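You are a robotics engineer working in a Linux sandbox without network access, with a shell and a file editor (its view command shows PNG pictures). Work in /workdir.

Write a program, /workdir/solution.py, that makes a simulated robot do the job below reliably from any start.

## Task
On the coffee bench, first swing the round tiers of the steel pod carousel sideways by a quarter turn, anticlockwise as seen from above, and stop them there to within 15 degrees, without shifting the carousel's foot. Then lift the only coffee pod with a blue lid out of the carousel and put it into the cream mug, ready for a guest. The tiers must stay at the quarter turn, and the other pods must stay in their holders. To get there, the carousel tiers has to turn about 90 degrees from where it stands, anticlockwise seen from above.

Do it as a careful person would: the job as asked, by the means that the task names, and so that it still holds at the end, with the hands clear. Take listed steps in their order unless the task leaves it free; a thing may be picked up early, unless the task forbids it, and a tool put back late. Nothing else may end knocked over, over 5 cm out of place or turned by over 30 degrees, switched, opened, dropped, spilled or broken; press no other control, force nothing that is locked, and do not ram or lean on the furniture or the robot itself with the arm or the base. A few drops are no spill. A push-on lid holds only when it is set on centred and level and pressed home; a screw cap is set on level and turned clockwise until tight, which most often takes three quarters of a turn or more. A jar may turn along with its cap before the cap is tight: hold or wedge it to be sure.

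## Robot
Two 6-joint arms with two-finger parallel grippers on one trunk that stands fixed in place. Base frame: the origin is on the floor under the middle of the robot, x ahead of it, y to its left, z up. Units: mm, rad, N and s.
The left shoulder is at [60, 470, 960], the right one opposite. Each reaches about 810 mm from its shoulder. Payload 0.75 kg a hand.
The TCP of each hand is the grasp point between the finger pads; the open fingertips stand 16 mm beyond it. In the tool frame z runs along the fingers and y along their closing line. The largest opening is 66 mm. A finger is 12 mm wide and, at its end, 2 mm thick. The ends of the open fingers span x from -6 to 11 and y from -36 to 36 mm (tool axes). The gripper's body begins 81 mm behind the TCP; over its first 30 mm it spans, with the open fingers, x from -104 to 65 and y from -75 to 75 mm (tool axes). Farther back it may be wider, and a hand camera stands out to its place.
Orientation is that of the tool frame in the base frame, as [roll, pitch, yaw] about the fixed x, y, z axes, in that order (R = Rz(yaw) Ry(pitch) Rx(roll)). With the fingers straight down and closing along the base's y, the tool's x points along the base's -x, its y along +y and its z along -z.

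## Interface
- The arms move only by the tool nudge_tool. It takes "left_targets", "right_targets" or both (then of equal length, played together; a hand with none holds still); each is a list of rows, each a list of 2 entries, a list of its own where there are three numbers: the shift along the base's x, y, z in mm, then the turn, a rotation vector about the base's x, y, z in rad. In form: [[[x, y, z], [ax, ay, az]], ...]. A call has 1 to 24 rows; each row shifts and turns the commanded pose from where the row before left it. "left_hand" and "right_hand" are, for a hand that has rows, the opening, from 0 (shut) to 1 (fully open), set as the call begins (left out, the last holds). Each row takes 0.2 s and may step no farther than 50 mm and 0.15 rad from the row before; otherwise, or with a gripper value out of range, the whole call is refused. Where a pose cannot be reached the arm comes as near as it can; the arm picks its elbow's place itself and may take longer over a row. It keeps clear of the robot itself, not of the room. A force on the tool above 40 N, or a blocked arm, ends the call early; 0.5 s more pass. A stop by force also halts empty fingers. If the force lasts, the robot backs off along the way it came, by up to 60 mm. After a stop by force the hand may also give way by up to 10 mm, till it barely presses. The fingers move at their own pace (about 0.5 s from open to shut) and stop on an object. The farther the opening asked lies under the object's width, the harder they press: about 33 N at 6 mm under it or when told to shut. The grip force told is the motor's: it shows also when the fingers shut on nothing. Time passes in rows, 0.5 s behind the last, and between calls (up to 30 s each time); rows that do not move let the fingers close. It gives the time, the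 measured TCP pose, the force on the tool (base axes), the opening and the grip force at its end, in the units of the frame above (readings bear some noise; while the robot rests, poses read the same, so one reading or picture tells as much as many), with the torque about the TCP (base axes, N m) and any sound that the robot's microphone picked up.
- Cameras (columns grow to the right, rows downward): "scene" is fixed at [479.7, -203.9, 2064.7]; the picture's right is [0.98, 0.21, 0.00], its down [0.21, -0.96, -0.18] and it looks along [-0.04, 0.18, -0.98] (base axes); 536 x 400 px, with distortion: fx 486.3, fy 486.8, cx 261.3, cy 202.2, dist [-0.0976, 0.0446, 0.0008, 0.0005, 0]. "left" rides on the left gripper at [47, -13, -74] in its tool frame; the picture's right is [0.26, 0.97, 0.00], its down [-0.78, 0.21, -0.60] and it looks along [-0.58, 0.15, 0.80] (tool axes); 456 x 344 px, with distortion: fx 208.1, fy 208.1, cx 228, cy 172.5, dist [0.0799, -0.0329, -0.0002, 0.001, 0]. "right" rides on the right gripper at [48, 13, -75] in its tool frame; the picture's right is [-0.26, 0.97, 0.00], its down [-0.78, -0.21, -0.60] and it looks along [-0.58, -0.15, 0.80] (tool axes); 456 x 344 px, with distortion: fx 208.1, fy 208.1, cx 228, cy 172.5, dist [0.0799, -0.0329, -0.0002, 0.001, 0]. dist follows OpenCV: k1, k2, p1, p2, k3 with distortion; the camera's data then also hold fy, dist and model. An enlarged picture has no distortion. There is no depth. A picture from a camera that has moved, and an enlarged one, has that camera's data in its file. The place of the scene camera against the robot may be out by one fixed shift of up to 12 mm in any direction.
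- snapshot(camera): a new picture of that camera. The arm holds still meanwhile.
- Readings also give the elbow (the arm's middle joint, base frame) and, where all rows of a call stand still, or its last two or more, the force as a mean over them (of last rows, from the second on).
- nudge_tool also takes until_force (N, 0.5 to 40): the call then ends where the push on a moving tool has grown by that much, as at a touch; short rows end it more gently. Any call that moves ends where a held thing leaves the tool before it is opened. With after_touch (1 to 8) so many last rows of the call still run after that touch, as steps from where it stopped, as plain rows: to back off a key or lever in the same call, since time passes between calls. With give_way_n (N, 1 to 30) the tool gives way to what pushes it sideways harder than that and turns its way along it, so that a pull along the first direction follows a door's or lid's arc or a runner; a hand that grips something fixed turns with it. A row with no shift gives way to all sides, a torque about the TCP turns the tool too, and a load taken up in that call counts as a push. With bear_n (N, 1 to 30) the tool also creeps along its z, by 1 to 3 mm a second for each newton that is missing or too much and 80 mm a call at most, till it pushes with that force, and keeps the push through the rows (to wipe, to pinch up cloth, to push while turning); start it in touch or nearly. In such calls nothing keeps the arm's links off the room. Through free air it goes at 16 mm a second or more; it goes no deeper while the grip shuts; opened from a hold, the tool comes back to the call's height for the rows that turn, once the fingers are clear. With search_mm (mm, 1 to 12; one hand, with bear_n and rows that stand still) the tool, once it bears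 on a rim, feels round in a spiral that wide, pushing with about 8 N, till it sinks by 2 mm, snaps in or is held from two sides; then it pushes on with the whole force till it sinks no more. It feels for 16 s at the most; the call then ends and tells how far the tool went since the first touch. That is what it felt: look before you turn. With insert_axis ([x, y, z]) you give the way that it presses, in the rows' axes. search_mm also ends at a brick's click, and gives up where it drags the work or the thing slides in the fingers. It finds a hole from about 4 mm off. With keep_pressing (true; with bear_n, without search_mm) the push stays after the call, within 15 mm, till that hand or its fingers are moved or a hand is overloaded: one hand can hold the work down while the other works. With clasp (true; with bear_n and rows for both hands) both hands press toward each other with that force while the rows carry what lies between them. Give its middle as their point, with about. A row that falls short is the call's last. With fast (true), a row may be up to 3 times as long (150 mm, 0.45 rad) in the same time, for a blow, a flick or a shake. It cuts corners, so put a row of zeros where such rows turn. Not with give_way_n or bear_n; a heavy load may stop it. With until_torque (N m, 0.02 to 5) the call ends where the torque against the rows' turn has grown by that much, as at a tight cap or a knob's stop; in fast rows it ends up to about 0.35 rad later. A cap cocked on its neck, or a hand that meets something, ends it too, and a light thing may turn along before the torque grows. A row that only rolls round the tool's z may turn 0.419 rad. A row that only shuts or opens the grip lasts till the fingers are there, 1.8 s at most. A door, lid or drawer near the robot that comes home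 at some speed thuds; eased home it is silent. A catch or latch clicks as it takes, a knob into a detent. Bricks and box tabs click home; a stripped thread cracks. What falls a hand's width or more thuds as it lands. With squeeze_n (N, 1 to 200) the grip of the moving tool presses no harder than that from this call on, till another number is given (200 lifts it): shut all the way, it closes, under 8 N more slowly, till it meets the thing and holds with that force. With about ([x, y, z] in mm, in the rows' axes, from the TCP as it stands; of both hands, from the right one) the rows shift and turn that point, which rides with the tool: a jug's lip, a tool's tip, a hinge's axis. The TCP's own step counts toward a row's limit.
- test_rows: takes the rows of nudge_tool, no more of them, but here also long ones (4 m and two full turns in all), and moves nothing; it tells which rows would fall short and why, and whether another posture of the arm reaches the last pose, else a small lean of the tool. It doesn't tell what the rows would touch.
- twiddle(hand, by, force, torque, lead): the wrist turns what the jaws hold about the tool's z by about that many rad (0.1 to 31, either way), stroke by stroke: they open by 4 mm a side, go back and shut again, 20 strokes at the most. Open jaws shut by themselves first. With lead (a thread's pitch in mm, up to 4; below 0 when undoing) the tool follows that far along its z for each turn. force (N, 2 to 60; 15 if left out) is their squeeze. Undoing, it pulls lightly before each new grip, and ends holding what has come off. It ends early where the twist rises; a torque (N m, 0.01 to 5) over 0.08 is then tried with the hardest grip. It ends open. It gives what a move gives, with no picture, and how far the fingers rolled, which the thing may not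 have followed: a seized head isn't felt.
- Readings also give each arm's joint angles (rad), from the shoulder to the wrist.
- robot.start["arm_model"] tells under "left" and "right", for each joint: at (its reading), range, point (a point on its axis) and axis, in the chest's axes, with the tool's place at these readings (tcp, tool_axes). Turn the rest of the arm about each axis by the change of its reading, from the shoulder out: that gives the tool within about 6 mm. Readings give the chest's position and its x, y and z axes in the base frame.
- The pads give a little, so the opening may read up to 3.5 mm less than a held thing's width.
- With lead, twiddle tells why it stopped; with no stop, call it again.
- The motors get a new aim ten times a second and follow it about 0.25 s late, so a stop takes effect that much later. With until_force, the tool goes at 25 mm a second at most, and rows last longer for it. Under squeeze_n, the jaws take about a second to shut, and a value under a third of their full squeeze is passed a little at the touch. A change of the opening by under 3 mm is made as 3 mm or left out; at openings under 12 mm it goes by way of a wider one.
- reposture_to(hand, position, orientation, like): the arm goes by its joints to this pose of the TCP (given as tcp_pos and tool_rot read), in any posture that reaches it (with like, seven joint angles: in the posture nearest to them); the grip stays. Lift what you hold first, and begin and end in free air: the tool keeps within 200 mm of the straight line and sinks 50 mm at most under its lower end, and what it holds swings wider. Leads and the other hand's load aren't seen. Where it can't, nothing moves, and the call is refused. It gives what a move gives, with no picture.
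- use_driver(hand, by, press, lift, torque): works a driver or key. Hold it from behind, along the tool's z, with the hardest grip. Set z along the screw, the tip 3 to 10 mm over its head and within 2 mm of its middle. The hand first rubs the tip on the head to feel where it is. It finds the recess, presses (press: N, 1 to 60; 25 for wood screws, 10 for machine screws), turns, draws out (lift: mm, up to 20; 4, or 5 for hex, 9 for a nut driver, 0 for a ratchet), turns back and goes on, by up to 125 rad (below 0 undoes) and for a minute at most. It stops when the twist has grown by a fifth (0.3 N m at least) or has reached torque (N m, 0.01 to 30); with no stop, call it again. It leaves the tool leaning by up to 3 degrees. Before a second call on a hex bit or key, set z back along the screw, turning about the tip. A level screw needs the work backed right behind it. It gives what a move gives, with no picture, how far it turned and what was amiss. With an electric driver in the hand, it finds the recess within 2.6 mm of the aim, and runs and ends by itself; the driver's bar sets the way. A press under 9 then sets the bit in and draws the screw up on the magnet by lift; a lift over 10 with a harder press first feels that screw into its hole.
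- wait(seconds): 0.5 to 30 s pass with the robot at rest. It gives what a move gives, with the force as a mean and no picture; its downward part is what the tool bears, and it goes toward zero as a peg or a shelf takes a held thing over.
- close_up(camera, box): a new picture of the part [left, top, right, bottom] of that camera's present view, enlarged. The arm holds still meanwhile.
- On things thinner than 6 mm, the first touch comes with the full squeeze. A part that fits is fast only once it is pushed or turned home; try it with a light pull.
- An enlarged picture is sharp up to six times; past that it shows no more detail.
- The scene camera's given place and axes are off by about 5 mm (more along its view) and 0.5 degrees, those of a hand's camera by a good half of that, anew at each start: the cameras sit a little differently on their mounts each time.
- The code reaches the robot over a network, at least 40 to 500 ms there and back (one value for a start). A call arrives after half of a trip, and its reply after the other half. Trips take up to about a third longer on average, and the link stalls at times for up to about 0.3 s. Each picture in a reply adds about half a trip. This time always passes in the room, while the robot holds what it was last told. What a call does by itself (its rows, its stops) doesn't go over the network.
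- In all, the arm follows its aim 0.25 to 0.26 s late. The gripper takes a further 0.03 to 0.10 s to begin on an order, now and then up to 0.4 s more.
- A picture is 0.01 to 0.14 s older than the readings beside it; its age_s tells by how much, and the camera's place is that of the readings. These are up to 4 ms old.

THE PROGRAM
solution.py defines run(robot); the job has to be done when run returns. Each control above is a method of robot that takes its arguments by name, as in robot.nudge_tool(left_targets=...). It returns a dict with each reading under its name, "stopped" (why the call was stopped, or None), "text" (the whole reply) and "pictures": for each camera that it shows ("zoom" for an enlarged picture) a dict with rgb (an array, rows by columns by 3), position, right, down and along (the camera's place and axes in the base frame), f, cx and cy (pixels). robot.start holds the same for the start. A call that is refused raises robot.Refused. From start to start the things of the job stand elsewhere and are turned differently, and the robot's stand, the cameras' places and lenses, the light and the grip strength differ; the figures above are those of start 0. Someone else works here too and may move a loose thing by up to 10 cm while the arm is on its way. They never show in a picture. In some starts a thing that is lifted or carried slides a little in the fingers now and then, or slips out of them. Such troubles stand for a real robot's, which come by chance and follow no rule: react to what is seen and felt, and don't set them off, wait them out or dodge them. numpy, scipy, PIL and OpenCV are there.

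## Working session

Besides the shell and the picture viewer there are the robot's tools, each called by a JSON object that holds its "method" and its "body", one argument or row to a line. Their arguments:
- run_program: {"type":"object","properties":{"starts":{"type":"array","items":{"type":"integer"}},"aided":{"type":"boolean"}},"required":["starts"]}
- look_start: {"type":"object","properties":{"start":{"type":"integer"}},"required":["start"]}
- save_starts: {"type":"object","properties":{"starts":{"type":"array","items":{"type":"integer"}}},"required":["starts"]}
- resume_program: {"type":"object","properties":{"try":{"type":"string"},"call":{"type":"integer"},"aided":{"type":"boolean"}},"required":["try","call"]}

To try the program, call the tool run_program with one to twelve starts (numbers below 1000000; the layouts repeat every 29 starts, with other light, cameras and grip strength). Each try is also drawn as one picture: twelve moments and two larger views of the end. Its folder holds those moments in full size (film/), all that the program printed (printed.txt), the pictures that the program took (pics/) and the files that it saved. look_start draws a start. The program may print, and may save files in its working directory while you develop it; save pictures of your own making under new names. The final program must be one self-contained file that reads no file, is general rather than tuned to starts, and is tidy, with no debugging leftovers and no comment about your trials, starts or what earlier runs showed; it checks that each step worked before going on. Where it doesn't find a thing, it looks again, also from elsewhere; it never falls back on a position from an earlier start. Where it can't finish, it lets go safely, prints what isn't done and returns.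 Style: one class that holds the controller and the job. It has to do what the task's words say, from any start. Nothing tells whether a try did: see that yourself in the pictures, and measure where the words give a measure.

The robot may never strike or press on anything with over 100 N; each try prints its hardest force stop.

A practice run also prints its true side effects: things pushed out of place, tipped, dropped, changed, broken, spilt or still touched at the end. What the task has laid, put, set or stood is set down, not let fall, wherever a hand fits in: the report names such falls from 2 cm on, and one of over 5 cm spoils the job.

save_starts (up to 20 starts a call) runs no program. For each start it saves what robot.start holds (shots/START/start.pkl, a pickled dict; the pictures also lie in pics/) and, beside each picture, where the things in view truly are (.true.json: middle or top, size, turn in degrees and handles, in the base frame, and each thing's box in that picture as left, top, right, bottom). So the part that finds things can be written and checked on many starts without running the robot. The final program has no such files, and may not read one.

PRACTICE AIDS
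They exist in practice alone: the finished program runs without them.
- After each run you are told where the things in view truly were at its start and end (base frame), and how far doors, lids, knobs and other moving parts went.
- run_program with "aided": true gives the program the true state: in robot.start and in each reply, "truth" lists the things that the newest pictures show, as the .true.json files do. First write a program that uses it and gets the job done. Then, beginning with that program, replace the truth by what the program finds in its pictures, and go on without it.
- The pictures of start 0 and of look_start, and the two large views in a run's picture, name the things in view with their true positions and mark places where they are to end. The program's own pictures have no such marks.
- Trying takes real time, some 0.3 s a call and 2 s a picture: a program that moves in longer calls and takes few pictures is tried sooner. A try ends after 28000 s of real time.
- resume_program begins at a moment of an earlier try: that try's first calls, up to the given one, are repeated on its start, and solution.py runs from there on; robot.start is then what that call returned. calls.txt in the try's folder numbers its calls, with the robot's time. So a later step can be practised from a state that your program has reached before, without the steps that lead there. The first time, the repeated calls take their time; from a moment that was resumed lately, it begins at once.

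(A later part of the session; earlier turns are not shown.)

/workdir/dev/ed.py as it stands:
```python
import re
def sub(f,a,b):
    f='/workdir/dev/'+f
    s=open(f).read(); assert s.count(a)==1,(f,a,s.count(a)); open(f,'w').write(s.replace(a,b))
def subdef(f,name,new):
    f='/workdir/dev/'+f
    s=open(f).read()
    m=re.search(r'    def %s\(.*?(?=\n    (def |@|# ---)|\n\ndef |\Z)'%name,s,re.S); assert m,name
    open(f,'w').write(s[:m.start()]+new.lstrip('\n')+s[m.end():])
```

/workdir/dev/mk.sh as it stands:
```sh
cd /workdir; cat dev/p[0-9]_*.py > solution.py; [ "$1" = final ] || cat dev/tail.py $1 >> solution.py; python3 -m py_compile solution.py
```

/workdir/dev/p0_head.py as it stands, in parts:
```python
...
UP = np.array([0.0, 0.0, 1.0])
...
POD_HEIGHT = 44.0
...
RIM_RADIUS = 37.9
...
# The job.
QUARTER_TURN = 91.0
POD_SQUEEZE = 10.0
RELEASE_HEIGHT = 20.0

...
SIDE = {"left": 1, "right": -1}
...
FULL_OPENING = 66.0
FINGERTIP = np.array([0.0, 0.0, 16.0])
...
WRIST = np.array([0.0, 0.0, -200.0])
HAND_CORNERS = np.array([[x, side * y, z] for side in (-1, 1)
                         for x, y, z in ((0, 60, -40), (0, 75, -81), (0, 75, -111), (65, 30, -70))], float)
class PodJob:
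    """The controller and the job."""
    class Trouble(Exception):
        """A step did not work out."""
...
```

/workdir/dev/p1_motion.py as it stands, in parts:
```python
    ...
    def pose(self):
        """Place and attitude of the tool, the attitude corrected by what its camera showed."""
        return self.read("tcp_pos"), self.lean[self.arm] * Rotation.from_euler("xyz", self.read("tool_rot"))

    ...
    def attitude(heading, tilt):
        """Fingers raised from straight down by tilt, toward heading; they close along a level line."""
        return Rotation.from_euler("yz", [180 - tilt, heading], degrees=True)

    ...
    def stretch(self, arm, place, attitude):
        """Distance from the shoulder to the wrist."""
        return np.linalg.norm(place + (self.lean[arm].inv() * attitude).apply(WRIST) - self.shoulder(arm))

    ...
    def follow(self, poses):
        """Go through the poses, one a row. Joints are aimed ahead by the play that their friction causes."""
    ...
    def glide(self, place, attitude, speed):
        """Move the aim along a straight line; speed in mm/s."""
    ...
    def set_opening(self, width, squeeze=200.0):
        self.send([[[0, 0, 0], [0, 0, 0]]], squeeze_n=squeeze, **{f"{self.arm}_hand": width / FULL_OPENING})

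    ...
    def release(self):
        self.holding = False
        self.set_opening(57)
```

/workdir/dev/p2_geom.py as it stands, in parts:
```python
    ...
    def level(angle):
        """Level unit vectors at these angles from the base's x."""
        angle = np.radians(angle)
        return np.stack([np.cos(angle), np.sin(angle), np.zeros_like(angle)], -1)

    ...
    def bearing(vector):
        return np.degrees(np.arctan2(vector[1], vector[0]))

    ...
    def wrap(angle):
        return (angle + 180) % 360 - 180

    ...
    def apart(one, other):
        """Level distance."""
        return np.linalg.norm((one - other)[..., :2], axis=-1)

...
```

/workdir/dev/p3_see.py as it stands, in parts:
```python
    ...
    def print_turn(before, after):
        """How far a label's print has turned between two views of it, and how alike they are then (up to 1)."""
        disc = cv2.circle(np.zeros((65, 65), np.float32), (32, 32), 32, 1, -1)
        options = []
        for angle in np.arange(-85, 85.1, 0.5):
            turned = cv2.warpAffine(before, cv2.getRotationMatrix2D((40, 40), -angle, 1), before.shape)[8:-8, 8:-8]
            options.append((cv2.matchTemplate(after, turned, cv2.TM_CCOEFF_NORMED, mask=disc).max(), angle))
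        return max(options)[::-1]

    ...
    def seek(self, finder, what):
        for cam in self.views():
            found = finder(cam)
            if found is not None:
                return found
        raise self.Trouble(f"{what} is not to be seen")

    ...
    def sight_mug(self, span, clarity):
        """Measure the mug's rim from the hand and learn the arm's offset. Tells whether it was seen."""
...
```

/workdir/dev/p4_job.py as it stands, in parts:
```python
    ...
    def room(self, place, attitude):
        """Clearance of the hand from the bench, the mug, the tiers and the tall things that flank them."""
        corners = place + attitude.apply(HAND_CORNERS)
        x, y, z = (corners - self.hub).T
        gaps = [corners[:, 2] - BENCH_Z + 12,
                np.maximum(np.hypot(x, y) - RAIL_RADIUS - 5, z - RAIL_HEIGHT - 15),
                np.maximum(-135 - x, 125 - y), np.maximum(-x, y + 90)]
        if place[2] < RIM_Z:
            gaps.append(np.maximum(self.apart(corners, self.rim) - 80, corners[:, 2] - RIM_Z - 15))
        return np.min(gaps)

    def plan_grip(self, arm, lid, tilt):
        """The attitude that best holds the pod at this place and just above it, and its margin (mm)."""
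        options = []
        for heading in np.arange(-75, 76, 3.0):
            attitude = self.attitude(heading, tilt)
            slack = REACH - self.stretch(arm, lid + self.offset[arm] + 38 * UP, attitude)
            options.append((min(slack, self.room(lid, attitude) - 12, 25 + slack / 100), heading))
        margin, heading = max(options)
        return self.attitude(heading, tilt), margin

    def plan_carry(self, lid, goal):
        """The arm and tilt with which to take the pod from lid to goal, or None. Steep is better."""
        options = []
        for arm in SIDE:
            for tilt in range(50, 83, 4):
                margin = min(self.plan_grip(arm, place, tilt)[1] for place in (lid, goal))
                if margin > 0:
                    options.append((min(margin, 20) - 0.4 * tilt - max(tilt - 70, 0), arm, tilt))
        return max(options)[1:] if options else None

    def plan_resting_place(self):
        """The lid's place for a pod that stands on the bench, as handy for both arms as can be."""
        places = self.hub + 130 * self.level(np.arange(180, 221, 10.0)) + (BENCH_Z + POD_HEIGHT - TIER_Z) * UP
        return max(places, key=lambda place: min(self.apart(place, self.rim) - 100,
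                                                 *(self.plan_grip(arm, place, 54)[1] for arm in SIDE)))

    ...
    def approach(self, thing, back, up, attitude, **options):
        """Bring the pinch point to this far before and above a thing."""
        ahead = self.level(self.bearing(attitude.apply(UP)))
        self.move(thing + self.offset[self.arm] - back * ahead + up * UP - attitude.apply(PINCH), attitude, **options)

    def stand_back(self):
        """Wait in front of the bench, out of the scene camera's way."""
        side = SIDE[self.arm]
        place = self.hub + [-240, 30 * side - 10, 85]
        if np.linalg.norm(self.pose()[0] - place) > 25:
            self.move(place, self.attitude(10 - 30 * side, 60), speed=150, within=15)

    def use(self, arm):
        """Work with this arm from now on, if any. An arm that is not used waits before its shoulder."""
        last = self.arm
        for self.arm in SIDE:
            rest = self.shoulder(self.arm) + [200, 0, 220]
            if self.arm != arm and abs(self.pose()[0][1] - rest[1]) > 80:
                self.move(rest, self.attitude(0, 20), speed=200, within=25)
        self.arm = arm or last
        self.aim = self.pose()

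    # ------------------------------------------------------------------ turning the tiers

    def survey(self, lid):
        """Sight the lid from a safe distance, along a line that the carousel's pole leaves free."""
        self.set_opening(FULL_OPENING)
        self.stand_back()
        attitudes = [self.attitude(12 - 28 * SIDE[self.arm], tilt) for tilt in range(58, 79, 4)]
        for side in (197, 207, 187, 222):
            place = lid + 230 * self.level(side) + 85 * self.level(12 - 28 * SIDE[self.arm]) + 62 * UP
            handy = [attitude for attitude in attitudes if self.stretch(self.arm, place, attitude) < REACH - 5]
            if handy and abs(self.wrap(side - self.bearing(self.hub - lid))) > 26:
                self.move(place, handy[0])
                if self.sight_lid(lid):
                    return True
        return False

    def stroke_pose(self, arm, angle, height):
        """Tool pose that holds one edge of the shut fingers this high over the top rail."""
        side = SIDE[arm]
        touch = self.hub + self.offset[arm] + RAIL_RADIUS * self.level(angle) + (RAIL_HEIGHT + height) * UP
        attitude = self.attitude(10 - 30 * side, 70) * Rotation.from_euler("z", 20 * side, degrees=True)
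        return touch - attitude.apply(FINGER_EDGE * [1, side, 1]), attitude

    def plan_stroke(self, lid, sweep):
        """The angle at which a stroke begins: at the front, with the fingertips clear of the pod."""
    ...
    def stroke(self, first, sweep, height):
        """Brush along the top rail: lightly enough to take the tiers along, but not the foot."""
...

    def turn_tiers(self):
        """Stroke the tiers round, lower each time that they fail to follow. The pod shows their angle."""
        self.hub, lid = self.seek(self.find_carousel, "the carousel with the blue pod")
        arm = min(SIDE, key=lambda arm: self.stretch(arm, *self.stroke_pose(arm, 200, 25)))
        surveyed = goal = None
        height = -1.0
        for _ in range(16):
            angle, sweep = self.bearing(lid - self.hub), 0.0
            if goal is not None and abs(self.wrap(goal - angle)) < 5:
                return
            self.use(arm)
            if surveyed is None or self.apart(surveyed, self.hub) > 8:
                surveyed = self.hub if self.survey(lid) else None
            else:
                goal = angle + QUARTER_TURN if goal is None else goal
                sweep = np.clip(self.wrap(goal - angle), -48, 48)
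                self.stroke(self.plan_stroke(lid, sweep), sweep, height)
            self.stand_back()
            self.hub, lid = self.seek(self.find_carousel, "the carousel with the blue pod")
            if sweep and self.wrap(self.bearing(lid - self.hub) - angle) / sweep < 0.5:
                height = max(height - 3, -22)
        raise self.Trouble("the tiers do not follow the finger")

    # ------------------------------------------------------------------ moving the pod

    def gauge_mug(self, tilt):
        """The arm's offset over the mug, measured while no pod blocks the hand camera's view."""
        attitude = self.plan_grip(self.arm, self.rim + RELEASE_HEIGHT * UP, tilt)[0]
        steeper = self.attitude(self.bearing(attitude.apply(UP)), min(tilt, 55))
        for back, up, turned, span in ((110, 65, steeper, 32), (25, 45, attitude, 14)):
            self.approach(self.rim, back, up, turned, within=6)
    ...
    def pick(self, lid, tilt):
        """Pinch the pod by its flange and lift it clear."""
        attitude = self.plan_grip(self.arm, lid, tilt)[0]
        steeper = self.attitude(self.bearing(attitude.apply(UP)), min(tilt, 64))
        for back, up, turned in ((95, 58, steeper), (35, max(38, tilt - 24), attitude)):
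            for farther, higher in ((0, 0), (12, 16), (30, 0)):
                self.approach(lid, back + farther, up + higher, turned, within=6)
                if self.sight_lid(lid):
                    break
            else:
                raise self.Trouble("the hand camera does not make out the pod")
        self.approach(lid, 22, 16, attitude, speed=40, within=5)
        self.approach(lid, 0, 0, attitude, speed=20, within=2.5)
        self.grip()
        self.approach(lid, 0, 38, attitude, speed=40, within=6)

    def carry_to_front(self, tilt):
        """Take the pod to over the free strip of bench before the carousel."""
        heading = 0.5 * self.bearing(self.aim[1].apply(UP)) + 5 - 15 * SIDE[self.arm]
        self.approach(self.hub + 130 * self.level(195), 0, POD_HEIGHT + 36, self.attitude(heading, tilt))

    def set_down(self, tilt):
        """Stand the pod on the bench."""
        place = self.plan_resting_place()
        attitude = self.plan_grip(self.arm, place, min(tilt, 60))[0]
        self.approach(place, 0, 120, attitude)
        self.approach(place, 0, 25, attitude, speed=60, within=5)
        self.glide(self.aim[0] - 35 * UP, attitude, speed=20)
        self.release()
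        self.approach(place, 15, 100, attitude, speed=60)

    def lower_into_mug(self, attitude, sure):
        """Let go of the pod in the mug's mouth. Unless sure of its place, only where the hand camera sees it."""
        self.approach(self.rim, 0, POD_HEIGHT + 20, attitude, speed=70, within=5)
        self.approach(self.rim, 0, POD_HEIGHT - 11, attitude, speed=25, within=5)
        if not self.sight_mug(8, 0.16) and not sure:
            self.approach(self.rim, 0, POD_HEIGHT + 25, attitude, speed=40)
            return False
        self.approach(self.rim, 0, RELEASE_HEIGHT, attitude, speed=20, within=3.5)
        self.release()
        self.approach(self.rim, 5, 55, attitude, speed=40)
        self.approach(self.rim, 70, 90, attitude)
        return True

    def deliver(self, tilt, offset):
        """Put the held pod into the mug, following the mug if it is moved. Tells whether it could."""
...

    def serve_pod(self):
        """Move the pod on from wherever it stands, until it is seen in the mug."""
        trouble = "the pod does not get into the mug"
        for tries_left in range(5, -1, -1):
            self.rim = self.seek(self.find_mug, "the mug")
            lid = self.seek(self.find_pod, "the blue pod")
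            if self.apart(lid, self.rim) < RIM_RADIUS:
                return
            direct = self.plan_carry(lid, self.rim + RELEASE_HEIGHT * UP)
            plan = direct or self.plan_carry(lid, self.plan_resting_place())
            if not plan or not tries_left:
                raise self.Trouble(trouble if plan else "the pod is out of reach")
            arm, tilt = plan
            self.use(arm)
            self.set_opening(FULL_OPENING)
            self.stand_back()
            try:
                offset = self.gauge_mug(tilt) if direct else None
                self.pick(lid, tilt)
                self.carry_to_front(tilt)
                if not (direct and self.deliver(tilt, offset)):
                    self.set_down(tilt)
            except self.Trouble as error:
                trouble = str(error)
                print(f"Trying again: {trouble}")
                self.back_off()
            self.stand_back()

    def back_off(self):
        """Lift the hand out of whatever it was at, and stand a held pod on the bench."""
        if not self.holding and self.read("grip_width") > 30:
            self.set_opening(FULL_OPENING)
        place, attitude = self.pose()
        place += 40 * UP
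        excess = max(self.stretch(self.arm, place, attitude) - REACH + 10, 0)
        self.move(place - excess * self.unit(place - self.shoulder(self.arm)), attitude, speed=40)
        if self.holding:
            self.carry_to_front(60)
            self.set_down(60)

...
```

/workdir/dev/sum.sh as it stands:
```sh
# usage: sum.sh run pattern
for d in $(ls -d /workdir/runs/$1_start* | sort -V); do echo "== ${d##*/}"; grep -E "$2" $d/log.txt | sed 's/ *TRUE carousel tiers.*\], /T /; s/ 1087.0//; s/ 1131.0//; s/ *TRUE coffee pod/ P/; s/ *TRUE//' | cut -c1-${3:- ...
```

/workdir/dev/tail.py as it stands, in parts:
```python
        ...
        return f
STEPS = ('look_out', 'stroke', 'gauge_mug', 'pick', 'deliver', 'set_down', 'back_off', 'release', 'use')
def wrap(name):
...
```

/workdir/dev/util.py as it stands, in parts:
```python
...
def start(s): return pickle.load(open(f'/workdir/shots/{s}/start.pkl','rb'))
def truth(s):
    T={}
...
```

```bash
cd /workdir && python3 - <<'E'
import sys;sys.path.insert(0,'dev')
from ed import *
subdef('p4_job.py','turn_tiers','''
    def turn_tiers(self):
        """Stroke the tiers round, lower each time that they fail to follow.

        The print on the pod's lid shows their turn, also after someone has shifted the pod.
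        """
        self.hub, lid, label = self.seek(self.find_carousel, "the carousel with the blue pod")
        arm = min(SIDE, key=lambda arm: self.stretch(arm, *self.stroke_pose(arm, 200, 25)))
        surveyed, to_go, height = None, QUARTER_TURN, -1.0
        for _ in range(16):
            self.use(arm)
            sweep = 0.0
            if surveyed is None or self.apart(surveyed, self.hub) > 8:
                surveyed = self.hub if self.survey(lid) else None
            else:
                sweep = np.clip(to_go, -48, 48)
                self.stroke(self.plan_stroke(lid, sweep), sweep, height)
            self.stand_back()
            old_spoke, old_label = lid - self.hub, label
            self.hub, lid, label = self.seek(self.find_carousel, "the carousel with the blue pod")
            turn, likeness = self.print_turn(old_label, label)
            if likeness < 0.6:
                turn = self.wrap(self.bearing(lid - self.hub) - self.bearing(old_spoke))
            to_go -= turn
            if abs(to_go) < 5:
                return
            if sweep and turn / sweep < 0.5:
                height = max(height - 3, -22)
        raise self.Trouble("the tiers do not follow the finger")
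''')
sub('p0_head.py','QUARTER_TURN = 91.0','QUARTER_TURN = 90.0')
sub('p0_head.py','''HAND_CORNERS =''','''FINGER_POINTS = np.array([[0, side * y, z] for side in (-1, 1)
                          for y, z in ((35, 16), (33, 0), (44, 0), (35, -22), (52, -18), (12, -45))], float)
HAND_CORNERS =''')
sub('p4_job.py','''the tiers and the tall things that flank them."""''','''the carousel and the tall things that flank it."""''')
sub('p4_job.py','''                np.maximum(-135 - x''','''                self.apart(place + attitude.apply(FINGER_POINTS), self.hub) - 3,
                np.maximum(-135 - x''')
sub('p4_job.py','return np.min(gaps)','return np.concatenate(gaps).min()')
sub('p4_job.py','''        self.approach(lid, 0, 38, attitude, speed=40, within=6)
''','''        self.approach(lid, 0, 38, attitude, speed=40, within=6)
        self.approach(lid, 50, 38, attitude, speed=60)
''')
sub('p4_job.py','self.sight_mug(8, 0.16)','self.sight_mug(10, 0.2)')
sub('p3_see.py','np.arange(-85, 85.1, 0.5)','range(-85, 86)')
E
cat > /tmp/m.py <<'E'
import sys;sys.path.insert(0,'/workdir/dev')
from util import *
class R: start=start(0)
j=PodJob(R)
B=range(15,290,15)
print(' '*14+' '.join('%4d'%b for b in B))
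for s in (5,18,13,1,2,3,19,0):
    hub,lid,mug=truth(s);hub[2]=1087;j.hub=hub;j.rim=mug
    for r in (33,54):
        o=''
        for b in B:
            lid=hub+r*j.level(b)+44*UP
            p=j.plan_carry(lid,mug+20*UP);k=str.upper
            if not p: p=j.plan_carry(lid,j.plan_resting_place());k=str.lower
            o+='  %s%d'%(k(p[0][0]),p[1]) if p else '    -'
        print('%3d %3d r%d  '%(hub[0],hub[1],r),o)
E
time python3 /tmp/m.py
```

```text
                15   30   45   60   75   90  105  120  135  150  165  180  195  210  225  240  255  270  285
520 115 r33       -    -    -    -    -    -    -    -  L50  L50  L50  L50  L50  L50  L50  L70    -    -    -
520 115 r54       -    -    -    -    -    -    -  L50  L50  L50  L50  L50  L50  L50  L54  L50  L58  R82    -
520  65 r33       -    -    -    -    -    -    -    -  L50  L58  L58  L58  L58  R66  R66  R66    -    -    -
520  65 r54       -    -    -    -    -    -    -  L50  L54  L58  L58  L58  L58  L58  R62  R62  R62  R66    -
520  15 r33       -    -    -    -    -    -    -    -  L58  L62  L62  L62  R58  R58  R58  R54    -    -    -
520  15 r54       -    -    -    -    -    -    -  L62  L62  L66  L62  R58  R54  R54  R54  R54  R54  R54    -
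570 115 r33       -    -    -    -    -    -    -    -  L50  L50  L54  L50  L58  L66  L62  L82    -    -    -
570 115 r54       -    -    -    -    -    -    -  L50  L50  L50  L50  L50  L50  L54  L58  L54  L66    -    -
570  65 r33       -    -    -    -    -    -    -    -  L58  L62  L62  L62  L62  L70  R70  R74    -    -    -
570  65 r54       -    -    -    -    -    -    -  L58  L58  L62  L62  L62  L62  L66  R66  R70  R70  R74    -
620 115 r33       -    -    -    -    -    -    -    -  L54  L58  L58  L58  L62  L70  L70    -    -    -    -
620 115 r54       -    -    -    -    -    -    -  L58  L58  L58  L58  L58  L58  L62  L66  L62    -    -    -
620  65 r33       -    -    -    -    -    -    -    -  L70  L74  L74  L74  L74  L70    -    -    -    -    -
620  65 r54       -    -    -    -    -    -    -  L70  L70  L74  L74  L74  L74  L74  L70  R78  R78    -    -
620  15 r33       -    -    -    -    -    -    -    -  L78  L74  L74  R74  R74  R74  R70  R74    -    -    -
620  15 r54       -    -    -    -    -    -    -    -  L82  L74  R74  R70  R70  R66  R66  R70  R70  R74    -
real	0m41.529s
user	0m41.630s
sys	0m0.048s
```

```bash
cd /workdir && python3 - <<'E'
import sys;sys.path.insert(0,'dev')
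from ed import *
subdef('p4_job.py','plan_stroke','''
    def plan_stroke(self, lid, turn):
        """First angle and sweep of a stroke at the front that makes as much of the turn as the pod leaves room for."""
        blocked = 174
        for angle in range(176, 240, 2):
            place, attitude = self.stroke_pose(self.arm, angle, 0)
            if self.apart(place + attitude.apply(FINGERTIP), lid + self.offset[self.arm]) < 40:
                blocked = angle
        end = max(224, blocked + 16)
        sweep = np.sign(turn) * min(abs(turn), end - blocked - 2)
        return end - max(sweep, 0), sweep
''')
subdef('p4_job.py','turn_tiers','''
    def restand_pod(self, lid, angle):
        """Stand the pod at this angle on the top tier."""
        place = self.hub + 50 * self.level(angle) + POD_HEIGHT * UP
        arm, tilt = self.plan_carry(lid, place)
        self.get_ready(arm)
        self.pick(lid, tilt)
        self.set_down(place, tilt, LIFT)

    def turn_tiers(self):
        """Stroke the tiers round, lower each time that they fail to follow.

        The print on the pod's lid shows their turn, also after someone has shifted the pod. A pod that
        would end outside the handy sector is brought there and stood further round on the tier.
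        """
        self.hub, lid, label = self.seek(self.find_carousel, "the carousel with the blue pod")
        arm = min(SIDE, key=lambda arm: self.stretch(arm, *self.stroke_pose(arm, 200, 25)))
        low, high = HANDY_SECTOR
        surveyed, to_go, height = None, QUARTER_TURN, -1.0
        for _ in range(40):
            angle = self.wrap(self.bearing(lid - self.hub) - 90) + 90
            if abs(to_go) < 5 and angle > low - 10:
                return
            wanted, sweep = np.clip(angle + to_go, low, high) - angle, 0.0
            if abs(wanted) < 4 or angle > high + 8:
                self.restand_pod(lid, np.clip((low + high) / 2 - to_go, low, high))
                surveyed, height = None, -1.0
            elif surveyed is None or self.apart(surveyed, self.hub) > 8:
                self.get_ready(arm)
                surveyed = self.hub if self.survey(lid) else None
            else:
                self.use(arm)
                first, sweep = self.plan_stroke(lid, wanted)
                self.stroke(first, sweep, height)
            self.stand_back()
            old_label = label
            self.hub, lid, label = self.seek(self.find_carousel, "the carousel with the blue pod")
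            if sweep:
                turn, likeness = self.print_turn(old_label, label)
                if likeness < 0.6:
                    turn = self.wrap(self.bearing(lid - self.hub) - angle)
                to_go -= turn
                height -= 3 * (turn / sweep < 0.5)
            if height < -22:
                break
        raise self.Trouble(f"the tiers do not follow the finger, {to_go:.0f} degrees are left")
''')
sub('p4_job.py','''leaves free."""
        self.set_opening(FULL_OPENING)
        self.stand_back()
''','''leaves free."""
''')
sub('p4_job.py','''        self.aim = self.pose()

    # ------------------------------------------------------------------ turning''','''        self.aim = self.pose()

    def get_ready(self, arm):
        """Bring this arm before the bench with its hand open."""
        if arm is None:
            raise self.Trouble("neither hand can get at the pod")
        self.use(arm)
        self.set_opening(FULL_OPENING)
        self.stand_back()

    # ------------------------------------------------------------------ turning''')
sub('p4_job.py','from lid to goal, or None. Steep','from lid to goal, if any. Steep')
sub('p4_job.py','return max(options)[1:] if options else None','return max(options)[1:] if options else (None, None)')
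sub('p4_job.py','+ 38 * UP, attitude)','+ LIFT * UP, attitude)')
sub('p4_job.py','self.approach(lid, 0, 38,','self.approach(lid, 0, LIFT,')
sub('p4_job.py','self.approach(lid, 50, 38,','self.approach(lid, 50, LIFT,')
sub('p0_head.py','''POD_SQUEEZE = 10.0
''','''HANDY_SECTOR = (143.0, 180.0)
POD_SQUEEZE = 10.0
LIFT = 38.0
''')
subdef('p4_job.py','set_down','''
    def set_down(self, place, tilt, height):
        """Stand the pod with its lid at this place, coming from and going back to this height over it."""
        attitude = self.plan_grip(self.arm, place, tilt)[0]
        self.approach(place, 10, height, attitude)
        self.approach(place, 0, 25, attitude, speed=60, within=5)
        self.glide(self.aim[0] - 35 * UP, attitude, speed=20)
        self.release()
        self.approach(place, 10, height, attitude, speed=50)

    def rest_on_bench(self, tilt):
        self.set_down(self.plan_resting_place(), min(tilt, 60), 120)
''')
subdef('p4_job.py','serve_pod','''
    def serve_pod(self):
        """Move the pod on from wherever it stands, until it is seen in the mug."""
        trouble = "the pod does not get into the mug"
        for tries_left in range(6, -1, -1):
            self.rim = self.seek(self.find_mug, "the mug")
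            lid = self.seek(self.find_pod, "the blue pod")
            if self.apart(lid, self.rim) < RIM_RADIUS:
                return
            if not tries_left:
                raise self.Trouble(trouble)
            arm, tilt = self.plan_carry(lid, self.rim + RELEASE_HEIGHT * UP)
            direct = arm is not None
            if not direct:
                arm, tilt = self.plan_carry(lid, self.plan_resting_place())
            self.get_ready(arm)
            try:
                offset = self.gauge_mug(tilt) if direct else None
                self.pick(lid, tilt)
                self.carry_to_front(tilt)
                if not (direct and self.deliver(tilt, offset)):
                    self.rest_on_bench(tilt)
            except self.Trouble as error:
                trouble = str(error)
                print(f"Trying again: {trouble}")
                self.back_off()
            self.stand_back()
''')
sub('p4_job.py','self.set_down(60)','self.rest_on_bench(60)')
sub('p4_job.py','''        arm = min(SIDE, key=lambda arm: self.stretch(arm, *self.stroke_pose(arm, 200, 25)))
''','''        self.rim = self.seek(self.find_mug, "the mug")
        arm = min(SIDE, key=lambda arm: self.stretch(arm, *self.stroke_pose(arm, 200, 25)))
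''')
E
sed -i "s/^STEPS = (/STEPS = ('restand_pod', /" dev/tail.py
cat > dev/x_turn.py <<'E'
_tt = PodJob.turn_tiers
def tt(self):
    global QUARTER_TURN
    c = tuple(self.robot.T['carousel tiers'][0][:2])
    QUARTER_TURN = {(570, 115): 90., (620, 15): 50., (520, 115): 20., (570, 65): 150., (620, 65): 140.}[c]
    print('goal', QUARTER_TURN); _tt(self)
PodJob.turn_tiers = tt
E
sh dev/mk.sh dev/x_turn.py
```

```text
(no output)
```

{"method": "run_program", "body": {
  "starts": [30,58,34,31,6776],
  "aided": true
}}

```text
start 30: the program ran to its end; ended at 125 s after 88 calls; force stops 0; side effects: none; picture: runs/016_start30/film.png
truly, at the start (base frame, mm): carousel tiers middle [570.0, 115.0, 1019.0], turned to 0.0 degrees (shut 0.0, open 360.0); coffee pod middle [600.0, 161.0, 1109.0], turned -30.0 degrees; mug middle [435.0, -20.0, 977.0], turned -171.0 degrees; large cup button middle [463.0, 270.0, 1158.0], slid to -0.0 (shut 0.0, open 3.0); small cup button middle [463.0, 360.0, 1158.0], slid to -0.0 (shut 0.0, open 3.0); toaster cancel button middle [460.0, -465.0, 968.0], slid to -0.0 (shut 0.0, open 2.0); toaster browning dial middle [457.0, -525.0, 968.0], turned to 100.0 degrees (shut 0.0, open 250.0); brewer lid middle [519.0, 315.0, 1205.0], turned to -0.0 degrees (shut 0.0, open 80.0); toaster lever middle [565.0, -495.0, 1053.0], slid to -0.0 (shut 0.0, open 76.0); brass weight middle [450.0, -290.0, 955.0], turned -90.0 degrees; toaster middle [582.0, -495.0, 1025.0], turned -90.0 degrees; coffee pod middle [522.0, 142.0, 977.0], turned 150.0 degrees; coffee pod middle [522.0, 87.0, 977.0], turned -150.0 degrees; pod coffee brewer middle [590.0, 315.0, 1076.0], turned -90.0 degrees; syrup pump middle [604.0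, -15.0, 1276.0], slid to -0.0 (shut 0.0, open 20.0); coffee pod middle [570.0, 60.0, 977.0], turned -90.0 degrees
truly, at the end (base frame, mm): carousel tiers middle [570.0, 115.0, 1019.0], turned to 87.2 degrees (shut 0.0, open 360.0); coffee pod middle [454.0, -24.0, 959.0], turned 42.0 degrees; mug middle [435.0, -20.0, 977.0], turned -171.0 degrees; toaster cancel button middle [460.0, -465.0, 968.0], slid to -0.0 (shut 0.0, open 2.0); small cup button middle [463.0, 360.0, 1158.0], slid to -0.0 (shut 0.0, open 3.0); toaster browning dial middle [457.0, -525.0, 968.0], turned to 100.0 degrees (shut 0.0, open 250.0); brewer lid middle [519.0, 315.0, 1205.0], turned to -0.0 degrees (shut 0.0, open 80.0); toaster lever middle [565.0, -495.0, 1053.0], slid to -0.0 (shut 0.0, open 76.0); coffee pod middle [545.0, 164.0, 977.0], turned 117.0 degrees; coffee pod middle [540.0, 69.0, 977.0], turned -123.0 degrees; brass weight middle [450.0, -290.0, 955.0], turned -90.0 degrees; toaster middle [582.0, -495.0, 1025.0], turned -90.0 degrees; coffee pod middle [600.0, 161.0, 977.0], turned 57.0 degrees; pod carousel middle [570.0, 115.0, 1037.0], turned -90.0 degrees; syrup pump middle [604.0, -15.0, 1276.0], slid to -0.0 (shut 0.0, open 20.0); coffee pod middle [595.0, 66.0, 977.0], turned -63.0 degrees
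truly, parts that move: carousel tiers turns from 0 (shut) to 360 (open) degrees: 0 at the start, 0 to 87.2 on the way, 87.2 at the end; large cup button slides from 0 (shut) to 3 (open) mm: -0 at the start, -0 to -0 on the way, -0 at the end; small cup button slides from 0 (shut) to 3 (open) mm: -0 at the start, -0 to -0 on the way, -0 at the end; toaster cancel button slides from 0 (shut) to 2 (open) mm: -0 at the start, -0 to -0 on the way, -0 at the end; toaster browning dial turns from 0 (shut) to 250 (open) degrees: 100 at the start, 100 to 100 on the way, 100 at the end; brewer lid turns from 0 (shut) to 80 (open) degrees: -0 at the start, -0 to -0 on the way, -0 at the end; toaster lever slides from 0 (shut) to 76 (open) mm: -0 at the start, -0 to -0 on the way, -0 at the end; syrup pump slides from 0 (shut) to 20 (open) mm: -0 at the start, -0 to -0 on the way, -0 at the end
goal 90.0

start 58: the program ran to its end; ended at 266 s after 187 calls; force stops 3, the hardest at 40 N; side effects: none; picture: runs/016_start58/film.png
truly, at the start (base frame, mm): carousel tiers middle [620.0, 15.0, 1019.0], turned to 0.0 degrees (shut 0.0, open 360.0); coffee pod middle [650.0, 61.0, 1109.0], turned -30.0 degrees; mug middle [490.0, -137.0, 977.0], turned 178.0 degrees; small cup button middle [513.0, 260.0, 1158.0], slid to -0.0 (shut 0.0, open 3.0); toaster cancel button middle [510.0, -565.0, 968.0], slid to -0.0 (shut 0.0, open 2.0); brass weight middle [500.0, -390.0, 955.0], turned -90.0 degrees; toaster browning dial middle [507.0, -625.0, 968.0], turned to 100.0 degrees (shut 0.0, open 250.0); sugar packet dish middle [550.0, 385.0, 960.0], turned -90.0 degrees; sugar packet middle [550.0, 385.0, 948.0], turned -82.0 degrees; toaster lever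 middle [615.0, -595.0, 1053.0], slid to -0.0 (shut 0.0, open 76.0); brewer lid middle [569.0, 215.0, 1205.0], turned to -0.0 degrees (shut 0.0, open 80.0); toaster middle [632.0, -595.0, 1025.0], turned -90.0 degrees; painted glass bowl middle [670.0, -340.0, 993.0], turned -90.0 degrees
truly, at the end (base frame, mm): carousel tiers middle [620.0, 15.0, 1019.0], turned to 50.3 degrees (shut 0.0, open 360.0); coffee pod middle [501.0, -134.0, 959.0], turned -35.0 degrees; mug middle [490.0, -137.0, 977.0], turned 178.0 degrees; large cup button middle [513.0, 170.0, 1158.0], slid to -0.0 (shut 0.0, open 3.0); brewer lid middle [569.0, 215.0, 1205.0], turned to -0.0 degrees (shut 0.0, open 80.0); small cup button middle [513.0, 260.0, 1158.0], slid to -0.0 (shut 0.0, open 3.0); coffee pod middle [568.0, -4.0, 977.0], turned -160.0 degrees; coffee pod middle [611.0, -39.0, 977.0], turned -100.0 degrees; coffee pod middle [629.0, 69.0, 977.0], turned 80.0 degrees; syrup pump middle [654.0, -115.0, 1276.0], slid to -0.0 (shut 0.0, open 20.0); pod carousel middle [620.0, 15.0, 1037.0], turned -90.0 degrees; coffee pod middle [662.0, -20.0, 977.0], turned -40.0 degrees; syrup bottle middle [670.0, -115.0, 1077.0], turned -90.0 degrees; coffee pod middle [672.0, 34.0, 977.0], turned 20.0 degrees; pod coffee brewer middle [640.0, 215.0, 1076.0], turned -90.0 degrees; brass weight middle [500.0, -390.0, 955.0], turned -90.0 degrees
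truly, parts that move: carousel tiers turns from 0 (shut) to 360 (open) degrees: 0 at the start, 0 to 83.9 on the way, 50.3 at the end; small cup button slides from 0 (shut) to 3 (open) mm: -0 at the start, -0 to -0 on the way, -0 at the end; toaster cancel button slides from 0 (shut) to 2 (open) mm: -0 at the start, -0 to -0 on the way, -0 at the end; toaster browning dial turns from 0 (shut) to 250 (open) degrees: 100 at the start, 100 to 100 on the way, 100 at the end; toaster lever slides from 0 (shut) to 76 (open) mm: -0 at the start, -0 to -0 on the way, -0 at the end; brewer lid turns from 0 (shut) to 80 (open) degrees: -0 at the start, -0 to -0 on the way, -0 at the end; large cup button slides from 0 (shut) to 3 (open) mm: -0 at the start, -0 to -0 on the way, -0 at the end; syrup pump slides from 0 (shut) to 20 (open) mm: -0 at the start, -0 to -0 on the way, -0 at the end
goal 50.0

start 34: the program ran to its end; ended at 210 s after 178 calls; force stops 0; side effects: none; picture: runs/016_start34/film.png
truly, at the start (base frame, mm): carousel tiers middle [520.0, 115.0, 1019.0], turned to 0.0 degrees (shut 0.0, open 360.0); coffee pod middle [550.0, 161.0, 1109.0], turned -30.0 degrees; mug middle [388.0, -115.0, 977.0], turned -100.0 degrees; large cup button middle [413.0, 270.0, 1158.0], slid to -0.0 (shut 0.0, open 3.0); brewer lid middle [469.0, 315.0, 1205.0], turned to -0.0 degrees (shut 0.0, open 80.0); toaster cancel button middle [410.0, -465.0, 968.0], slid to -0.0 (shut 0.0, open 2.0); toaster browning dial middle [407.0, -525.0, 968.0], turned to 100.0 degrees (shut 0.0, open 250.0); toaster lever middle [515.0, -495.0, 1053.0], slid to -0.0 (shut 0.0, open 76.0); toaster middle [532.0, -495.0, 1025.0], turned -90.0 degrees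; brass weight middle [400.0, -290.0, 955.0], turned -90.0 degrees; coffee pod middle [472.0, 142.0, 977.0], turned 150.0 degrees; coffee pod middle [472.0, 87.0, 977.0], turned -150.0 degrees; pod coffee brewer middle [540.0, 315.0, 1076.0], turned -90.0 degrees; syrup pump middle [554.0, -15.0, 1276.0], slid to -0.0 (shut 0.0, open 20.0); coffee pod middle [520.0, 60.0, 977.0], turned -90.0 degrees; pod carousel middle [520.0, 115.0, 1037.0], turned -90.0 degrees
truly, at the end (base frame, mm): carousel tiers middle [520.0, 115.0, 1019.0], turned to 1.8 degrees (shut 0.0, open 360.0); coffee pod middle [476.0, 114.0, 1107.0], turned -49.0 degrees; mug middle [388.0, -115.0, 977.0], turned -100.0 degrees; brewer lid middle [469.0, 315.0, 1205.0], turned to -0.0 degrees (shut 0.0, open 80.0); sugar packet dish middle [450.0, 485.0, 960.0], turned -90.0 degrees; syrup pump middle [554.0, -15.0, 1276.0], slid to -0.0 (shut 0.0, open 20.0); brass weight middle [400.0, -290.0, 955.0], turned -90.0 degrees; pod coffee brewer middle [540.0, 315.0, 1076.0], turned -90.0 degrees; dark roast pouch middle [630.0, 485.0, 1065.0], turned -80.0 degrees; brewer water tank middle [631.0, 315.0, 1132.0], turned -90.0 degrees; painted glass bowl middle [570.0, -240.0, 993.0], turned -90.0 degrees; syrup bottle middle [570.0, -15.0, 1077.0], turned -90.0 degrees; toaster cancel button middle [410.0, -465.0, 968.0], slid to -0.0 (shut 0.0, open 2.0)
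truly, parts that move: carousel tiers turns from 0 (shut) to 360 (open) degrees: 0 at the start, 0 to 85.5 on the way, 1.8 at the end; large cup button slides from 0 (shut) to 3 (open) mm: -0 at the start, -0 to -0 on the way, -0 at the end; brewer lid turns from 0 (shut) to 80 (open) degrees: -0 at the start, -0 to -0 on the way, -0 at the end; toaster cancel button slides from 0 (shut) to 2 (open) mm: -0 at the start, -0 to -0 on the way, -0 at the end; toaster browning dial turns from 0 (shut) to 250 (open) degrees: 100 at the start, 100 to 100 on the way, 100 at the end; toaster lever slides from 0 (shut) to 76 (open) mm: -0 at the start, -0 to -0 on the way, -0 at the end; syrup pump slides from 0 (shut) to 20 (open) mm: -0 at the start, -0 to -0 on the way, -0 at the end
goal 20.0
Not done: the quarter turn of the tiers and the blue pod into the mug (the carousel with the blue pod is not to be seen)

start 31: the program ran to its end; ended at 144 s after 105 calls; force stops 0; side effects: none; picture: runs/016_start31/film.png
truly, at the start (base frame, mm): carousel tiers middle [570.0, 65.0, 1019.0], turned to 0.0 degrees (shut 0.0, open 360.0); coffee pod middle [600.0, 111.0, 1109.0], turned -30.0 degrees; mug middle [464.0, -101.0, 977.0], turned -163.0 degrees; toaster cancel button middle [460.0, -515.0, 968.0], slid to -0.0 (shut 0.0, open 2.0); toaster browning dial middle [457.0, -575.0, 968.0], turned to 100.0 degrees (shut 0.0, open 250.0); sugar packet dish middle [500.0, 435.0, 960.0], turned -90.0 degrees; brass weight middle [450.0, -340.0, 955.0], turned -90.0 degrees; sugar packet middle [500.0, 435.0, 948.0], turned -82.0 degrees; toaster lever middle [565.0, -545.0, 1053.0], slid to -0.0 (shut 0.0, open 76.0); brewer lid middle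 [519.0, 265.0, 1205.0], turned to -0.0 degrees (shut 0.0, open 80.0); toaster middle [582.0, -545.0, 1025.0], turned -90.0 degrees; pod coffee brewer middle [590.0, 265.0, 1076.0], turned -90.0 degrees; dark roast pouch middle [680.0, 435.0, 1065.0], turned -80.0 degrees; painted glass bowl middle [620.0, -290.0, 993.0], turned -90.0 degrees; brewer water tank middle [681.0, 265.0, 1132.0], turned -90.0 degrees
truly, at the end (base frame, mm): carousel tiers middle [570.0, 65.0, 1019.0], turned to 127.7 degrees (shut 0.0, open 360.0); coffee pod middle [480.0, -96.0, 959.0], turned 81.0 degrees; mug middle [464.0, -101.0, 977.0], turned -163.0 degrees; toaster cancel button middle [460.0, -515.0, 968.0], slid to -0.0 (shut 0.0, open 2.0); brewer lid middle [519.0, 265.0, 1205.0], turned to -0.0 degrees (shut 0.0, open 80.0); toaster browning dial middle [457.0, -575.0, 968.0], turned to 100.0 degrees (shut 0.0, open 250.0); coffee pod middle [519.0, 86.0, 977.0], turned 158.0 degrees; brass weight middle [450.0, -340.0, 955.0], turned -90.0 degrees; toaster lever middle [565.0, -545.0, 1053.0], slid to -0.0 (shut 0.0, open 76.0); coffee pod middle [563.0, 120.0, 977.0], turned 98.0 degrees; syrup pump middle [604.0, -65.0, 1276.0], slid to -0.0 (shut 0.0, open 20.0); toaster middle [582.0, -545.0, 1025.0], turned -90.0 degrees; coffee pod middle [577.0, 10.0, 977.0], turned -82.0 degrees; pod carousel middle [570.0, 65.0, 1037.0], turned -90.0 degrees; coffee pod middle [614.0, 99.0, 977.0], turned 38.0 degrees; pod coffee brewer middle [590.0, 265.0, 1076.0], turned -90.0 degrees
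truly, parts that move: carousel tiers turns from 0 (shut) to 360 (open) degrees: 0 at the start, 0 to 129.2 on the way, 127.7 at the end; toaster cancel button slides from 0 (shut) to 2 (open) mm: -0 at the start, -0 to -0 on the way, -0 at the end; toaster browning dial turns from 0 (shut) to 250 (open) degrees: 100 at the start, 100 to 100 on the way, 100 at the end; toaster lever slides from 0 (shut) to 76 (open) mm: -0 at the start, -0 to -0 on the way, -0 at the end; brewer lid turns from 0 (shut) to 80 (open) degrees: -0 at the start, -0 to -0 on the way, -0 at the end; syrup pump slides from 0 (shut) to 20 (open) mm: -0 at the start, -0 to -0 on the way, -0 at the end
goal 150.0

start 6776: the program ran to its end; ended at 237 s after 170 calls; force stops 1, the hardest at 40 N; side effects: none; picture: runs/016_start6776/film.png
truly, at the start (base frame, mm): carousel tiers middle [620.0, 65.0, 1019.0], turned to 0.0 degrees (shut 0.0, open 360.0); coffee pod middle [650.0, 111.0, 1109.0], turned -30.0 degrees; mug middle [487.0, -119.0, 977.0], turned 115.0 degrees; toaster cancel button middle [510.0, -515.0, 968.0], slid to -0.0 (shut 0.0, open 2.0); toaster browning dial middle [507.0, -575.0, 968.0], turned to 100.0 degrees (shut 0.0, open 250.0); brass weight middle [500.0, -340.0, 955.0], turned -90.0 degrees; sugar packet dish middle [550.0, 435.0, 960.0], turned -90.0 degrees; sugar packet middle [550.0, 435.0, 948.0], turned -82.0 degrees; toaster lever middle [615.0, -545.0, 1053.0], slid to -0.0 (shut 0.0, open 76.0); brewer lid middle [569.0, 265.0, 1205.0], turned to -0.0 degrees (shut 0.0, open 80.0); toaster middle [632.0, -545.0, 1025.0], turned -90.0 degrees; pod coffee brewer middle [640.0, 265.0, 1076.0], turned -90.0 degrees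; painted glass bowl middle [670.0, -290.0, 993.0], turned -90.0 degrees
truly, at the end (base frame, mm): carousel tiers middle [620.0, 65.0, 1019.0], turned to 120.1 degrees (shut 0.0, open 360.0); coffee pod middle [495.0, -140.0, 958.0], turned 65.0 degrees; mug middle [488.0, -119.0, 977.0], turned 114.0 degrees; sugar packet dish middle [550.0, 435.0, 960.0], turned -90.0 degrees; brewer lid middle [569.0, 265.0, 1205.0], turned to -0.0 degrees (shut 0.0, open 80.0); sugar packet middle [550.0, 435.0, 948.0], turned -82.0 degrees; syrup pump middle [654.0, -65.0, 1276.0], slid to -0.0 (shut 0.0, open 20.0); brass weight middle [500.0, -340.0, 955.0], turned -90.0 degrees
truly, parts that move: carousel tiers turns from 0 (shut) to 360 (open) degrees: 0 at the start, 0 to 123.7 on the way, 120.1 at the end; toaster cancel button slides from 0 (shut) to 2 (open) mm: -0 at the start, -0 to -0 on the way, -0 at the end; toaster browning dial turns from 0 (shut) to 250 (open) degrees: 100 at the start, 100 to 100 on the way, 100 at the end; toaster lever slides from 0 (shut) to 76 (open) mm: -0 at the start, -0 to -0 on the way, -0 at the end; brewer lid turns from 0 (shut) to 80 (open) degrees: -0 at the start, -0 to -0 on the way, -0 at the end; syrup pump slides from 0 (shut) to 20 (open) mm: -0 at the start, -0 to -0 on the way, -0 at the end; large cup button slides from 0 (shut) to 3 (open) mm: -0 at the start, -0 to -0 on the way, -0 at the end; small cup button slides from 0 (shut) to 3 (open) mm: -0 at the start, -0 to -0 on the way, -0 at the end
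goal 140.0
Not done: the blue pod into the mug (the blue pod is not to be seen)
```

```bash
cd /workdir && for s in 34 31 6776; do echo == $s; grep -E "TRUE (carousel t|coffee)|STEP (stroke|restand|set_down|release|gauge)" runs/016_start$s/log.txt | sed 's/ *TRUE carousel tiers.*\], /T/; s/ *TRUE coffee pod /P/; s/ 1087.0//; s/ 1131.0//; s/\.0\b//g; s/[][(),]//g;s/\.00//g' | tr '\n' ' ' | sed 's/STEP /\n/g' | sed '/gauge/,$d' | cut -c1-150; done; grep -h "stopped in" runs/016_*/log.txt | cut -c1-130
```

```text
== 34
T0 P550 161 1109 0 
stroke 176 48 -1 T0.2 T47.7 P506 168 1109 0 T47.6 
stroke 186.58 37.42 -1 T85.4 P476 148 1109 0 T85.5 
restand_pod 481.5 150.3 180 T85.4 P476 149 1109 0 T85.2 P476 150 1109 0 P477 149 1149 0 P426 139 1146 0 
set_down 476.1 117.3 50 38 P456 116 1151 1 P469 118 1136 0 T82.9 P470 118 1109 0 
release T82.6 P470 119 1109 0 
stroke 224 -18 -1 T79.3 P466 117 1112 14 T54.6 P491 146 1109 0 T53.9 P492 146 1109 0 
stroke 213.88 10.12 -1 T63.8 P487 141 1109 0 T63.9 
restand_pod 492 143 180 P487 139 1109 0 P487 139 1110 0 P484 141 1145 1 P437 140 1146 1 
set_down 476 117 50 38 P456 116 1148 0 P468 117 1134 0 T60.8 P469 118 1109 0 
release T60.6 P470 118 1109 0 P469 118 1109 0 
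stroke 224 -18 -1 T57.3 P468 118 1111 9 T15.2 P489 162 1109 0 T14.7 P489 163 1109 0 
stroke 204.22 19.78 -1 T33.4 P476 150 1109 0 T33.5 
restand_pod 481 152.4 180 P476 152 1109 0 T33.4 T33.3 P475 150 1150 0 P426 140 1147 0 
set_down 476.1 116.8 50 38 P456 117 1151 1 P467 116 1136 0 T31.8 P467 116 1109 0 
release 
stroke 224 -16 -1 T28.2 P464 114 1112 15 T2.2 P476 114 1107 79 T1.8 
== 31
T0 P600 111 1109 0 
stroke 176 48 -1 T38.5 P564 120 1109 0 T38.8 
stroke 176 48 -1 T45 P558 119 1109 0 T45.1 
stroke 176 48 -4 T45.3 T92.7 P522 93 1109 0 T92.8 P522 92 1109 0 
stroke 194.27 29.73 -4 T121.5 P516 66 1109 1 T121.7 P518 69 1109 0 
stroke 219.63 4.37 -4 T121.5 T91.4 P525 104 1109 0 T92.1 P525 103 1109 0 T92.2 
stroke 187 37 -7 T92.7 P524 103 1109 0 T128.7 P513 70 1109 0 T129.2 P514 72 1109 0 T127.7 P514 73 1109 0 
== 6776
T0 P650 111 1109 0 
stroke 176 48 -1 T0.3 P649 111 1109 0 
stroke 176 48 -4 T0.5 P649 112 1109 0 T49.1 P604 118 1109 0 T49.3 
stroke 176 48 -4 T76.8 P582 105 1109 0 T77.1 P582 104 1109 0 
stroke 180 44 -4 T77.2 P581 104 1109 0 T121.5 P568 68 1109 0 T121.6 P571 70 1109 0 
stroke 217.63 6.37 -4 T113.2 P569 73 1112 11 T109.6 P568 75 1112 16 T121.1 P571 65 1112 13 T123.7 P574 69 1109 0 
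stroke 218.95 5.05 -7 T122.7 T116 P575 74 1110 5 T109.1 P575 82 1109 0 T114.1 P573 78 1109 0 T114.7 P573 77 1109 0 
stroke 215 9 -7 P574 78 1109 0 T116.1 P573 77 1109 0 T116.2 
stroke 217 7 -10 P574 77 1109 0 T115 P574 78 1109 0 T120 P573 74 1109 0 T120.1 P573 73 1109 0 
  #166 t241 l 6 [513.3 -135.3 1073.9] e [2.3 -1.0 10.3] h-54/t74/r-0 s593 F21 w46.1/8 stopped in row 4 (left hand): the force on t
  #168 t244 l 5 [513.6 -135.4 1051.1] e [2.6 -1.1 -12.5] h-54/t74/r-0 s585 F7 w46.1/8 stopped in row 4 (left hand): the force on t
  #171 t249 l 5 [511.5 -136.9 1094.2] e [0.5 -2.6 -5.4] h-54/t74/r-0 s595 F5 w46.1/9 stopped in row 5 (left hand): the force on th
  #123 t183 l 5 [489.8 -143.1 1077.6] e [46.2 -62.8 -44.8] h-54/t70/r0 s601 F32 w47.1/9 stopped in row 3 (left hand): the force on
```

```bash
cd /workdir && cat > /tmp/m.py <<'E'
import sys;sys.path.insert(0,'/workdir/dev')
from util import *
class R: start=start(0)
j=PodJob(R)
SH=np.array([[0,s*y,z] for s in (-1,1) for y,z in ((3,16),(10,1),(18,-14),(23,-27),(27,-40),(42,-60))],float)
j.hub=np.array([570,65,1087.])
for arm,rg in (('left',range(152,237,12)),('right',range(176,261,12))):
  for a in rg:
    p,t=j.stroke_pose(arm,a,0);P=p+t.apply(SH)
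    o=''
    for lim in (25,33):
        b=[b for b in range(60,330,2) if j.apart(P,j.hub+55*j.level(b)).min()<lim];o+=f' <{lim}: {b[0]}..{b[-1]}'
    S=[]
    for c in ((620,115),(620,65),(620,15),(570,115),(570,15)):
        S.append(round(j.stretch(arm,p+[c[0]-570,c[1]-65,35],t)))
    print(arm,a,o,S)
for s in (0,19,7):
    hub,lid,mug=truth(s);hub[2]=1087;j.hub=hub;j.rim=mug;lid=hub+55*j.level(147)+44*UP
    print(s,[(t,round(j.plan_grip('left',lid,t)[1]),round(j.plan_grip('left',mug+20*UP,t)[1])) for t in range(62,87,4)])
E
python3 /tmp/m.py; sed -n '/STEP gauge/,/STEP look_out/p' runs/016_start6776/log.txt | grep -E "STEP|sight_mug|TRUE" | tail -16 | tr '\n' ' ' | sed 's/ *TRUE coffee pod / P/g'
```

```text
left 152  <25: 106..168 <33: 98..178 [490, 517, 547, 458, 519]
left 164  <25: 124..184 <33: 114..192 [494, 522, 554, 463, 526]
left 176  <25: 138..202 <33: 130..212 [501, 531, 563, 471, 536]
left 188  <25: 148..222 <33: 140..232 [512, 542, 575, 482, 549]
left 200  <25: 160..240 <33: 150..250 [524, 555, 589, 494, 563]
left 212  <25: 168..256 <33: 158..264 [538, 570, 605, 509, 578]
left 224  <25: 164..270 <33: 154..280 [553, 585, 620, 523, 594]
left 236  <25: 166..282 <33: 156..290 [568, 601, 635, 538, 609]
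right 176  <25: 134..218 <33: 126..226 [647, 611, 578, 621, 549]
right 188  <25: 152..228 <33: 142..236 [635, 600, 567, 608, 537]
right 200  <25: 170..238 <33: 162..246 [625, 591, 560, 598, 529]
right 212  <25: 190..252 <33: 182..260 [619, 586, 555, 591, 524]
right 224  <25: 206..268 <33: 198..276 [616, 584, 555, 587, 522]
right 236  <25: 222..282 <33: 214..292 [617, 586, 558, 587, 524]
right 248  <25: 238..294 <33: 226..302 [622, 592, 564, 590, 530]
right 260  <25: 250..302 <33: 238..310 [630, 600, 574, 597, 538]
0 [(62, -11, -26), (66, -7, -16), (70, -2, -7), (74, 3, 1), (78, 5, 8), (82, 3, 13), (86, 0, 18)]
19 [(62, 4, -18), (66, 8, -7), (70, 11, 2), (74, 8, 10), (78, 5, 17), (82, 3, 23), (86, 0, 25)]
7 [(62, 4, 4), (66, 8, 14), (70, 11, 22), (74, 8, 25), (78, 5, 25), (82, 3, 25), (86, 0, 25)]
 P([450.0, -84.0, 1098.0], 19) P([450.0, -84.0, 1099.0], 19) P([503.0, -155.0, 1068.0], 20) P([505.0, -154.0, 1045.0], 21) P([508.0, -158.0, 1029.0], 40)       TRUE mug ([501.0, -144.0, 986.0], 11) P([506.0, -161.0, 1034.0], 40)       TRUE mug ([499.0, -145.0, 986.0], 10) #132 sight_mug -> False 0.15 change [-2.8 3.2 9.7] err [4.3 -11.8 2.5] P([506.0, -161.0, 1027.0], 40)       TRUE mug ([500.0, -146.0, 987.0], 12) STEP release P([495.0, -140.0, 958.0], 79)       TRUE mug ([496.0, -136.0, 977.0], 0) STEP use None STEP look_out left 42 
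```

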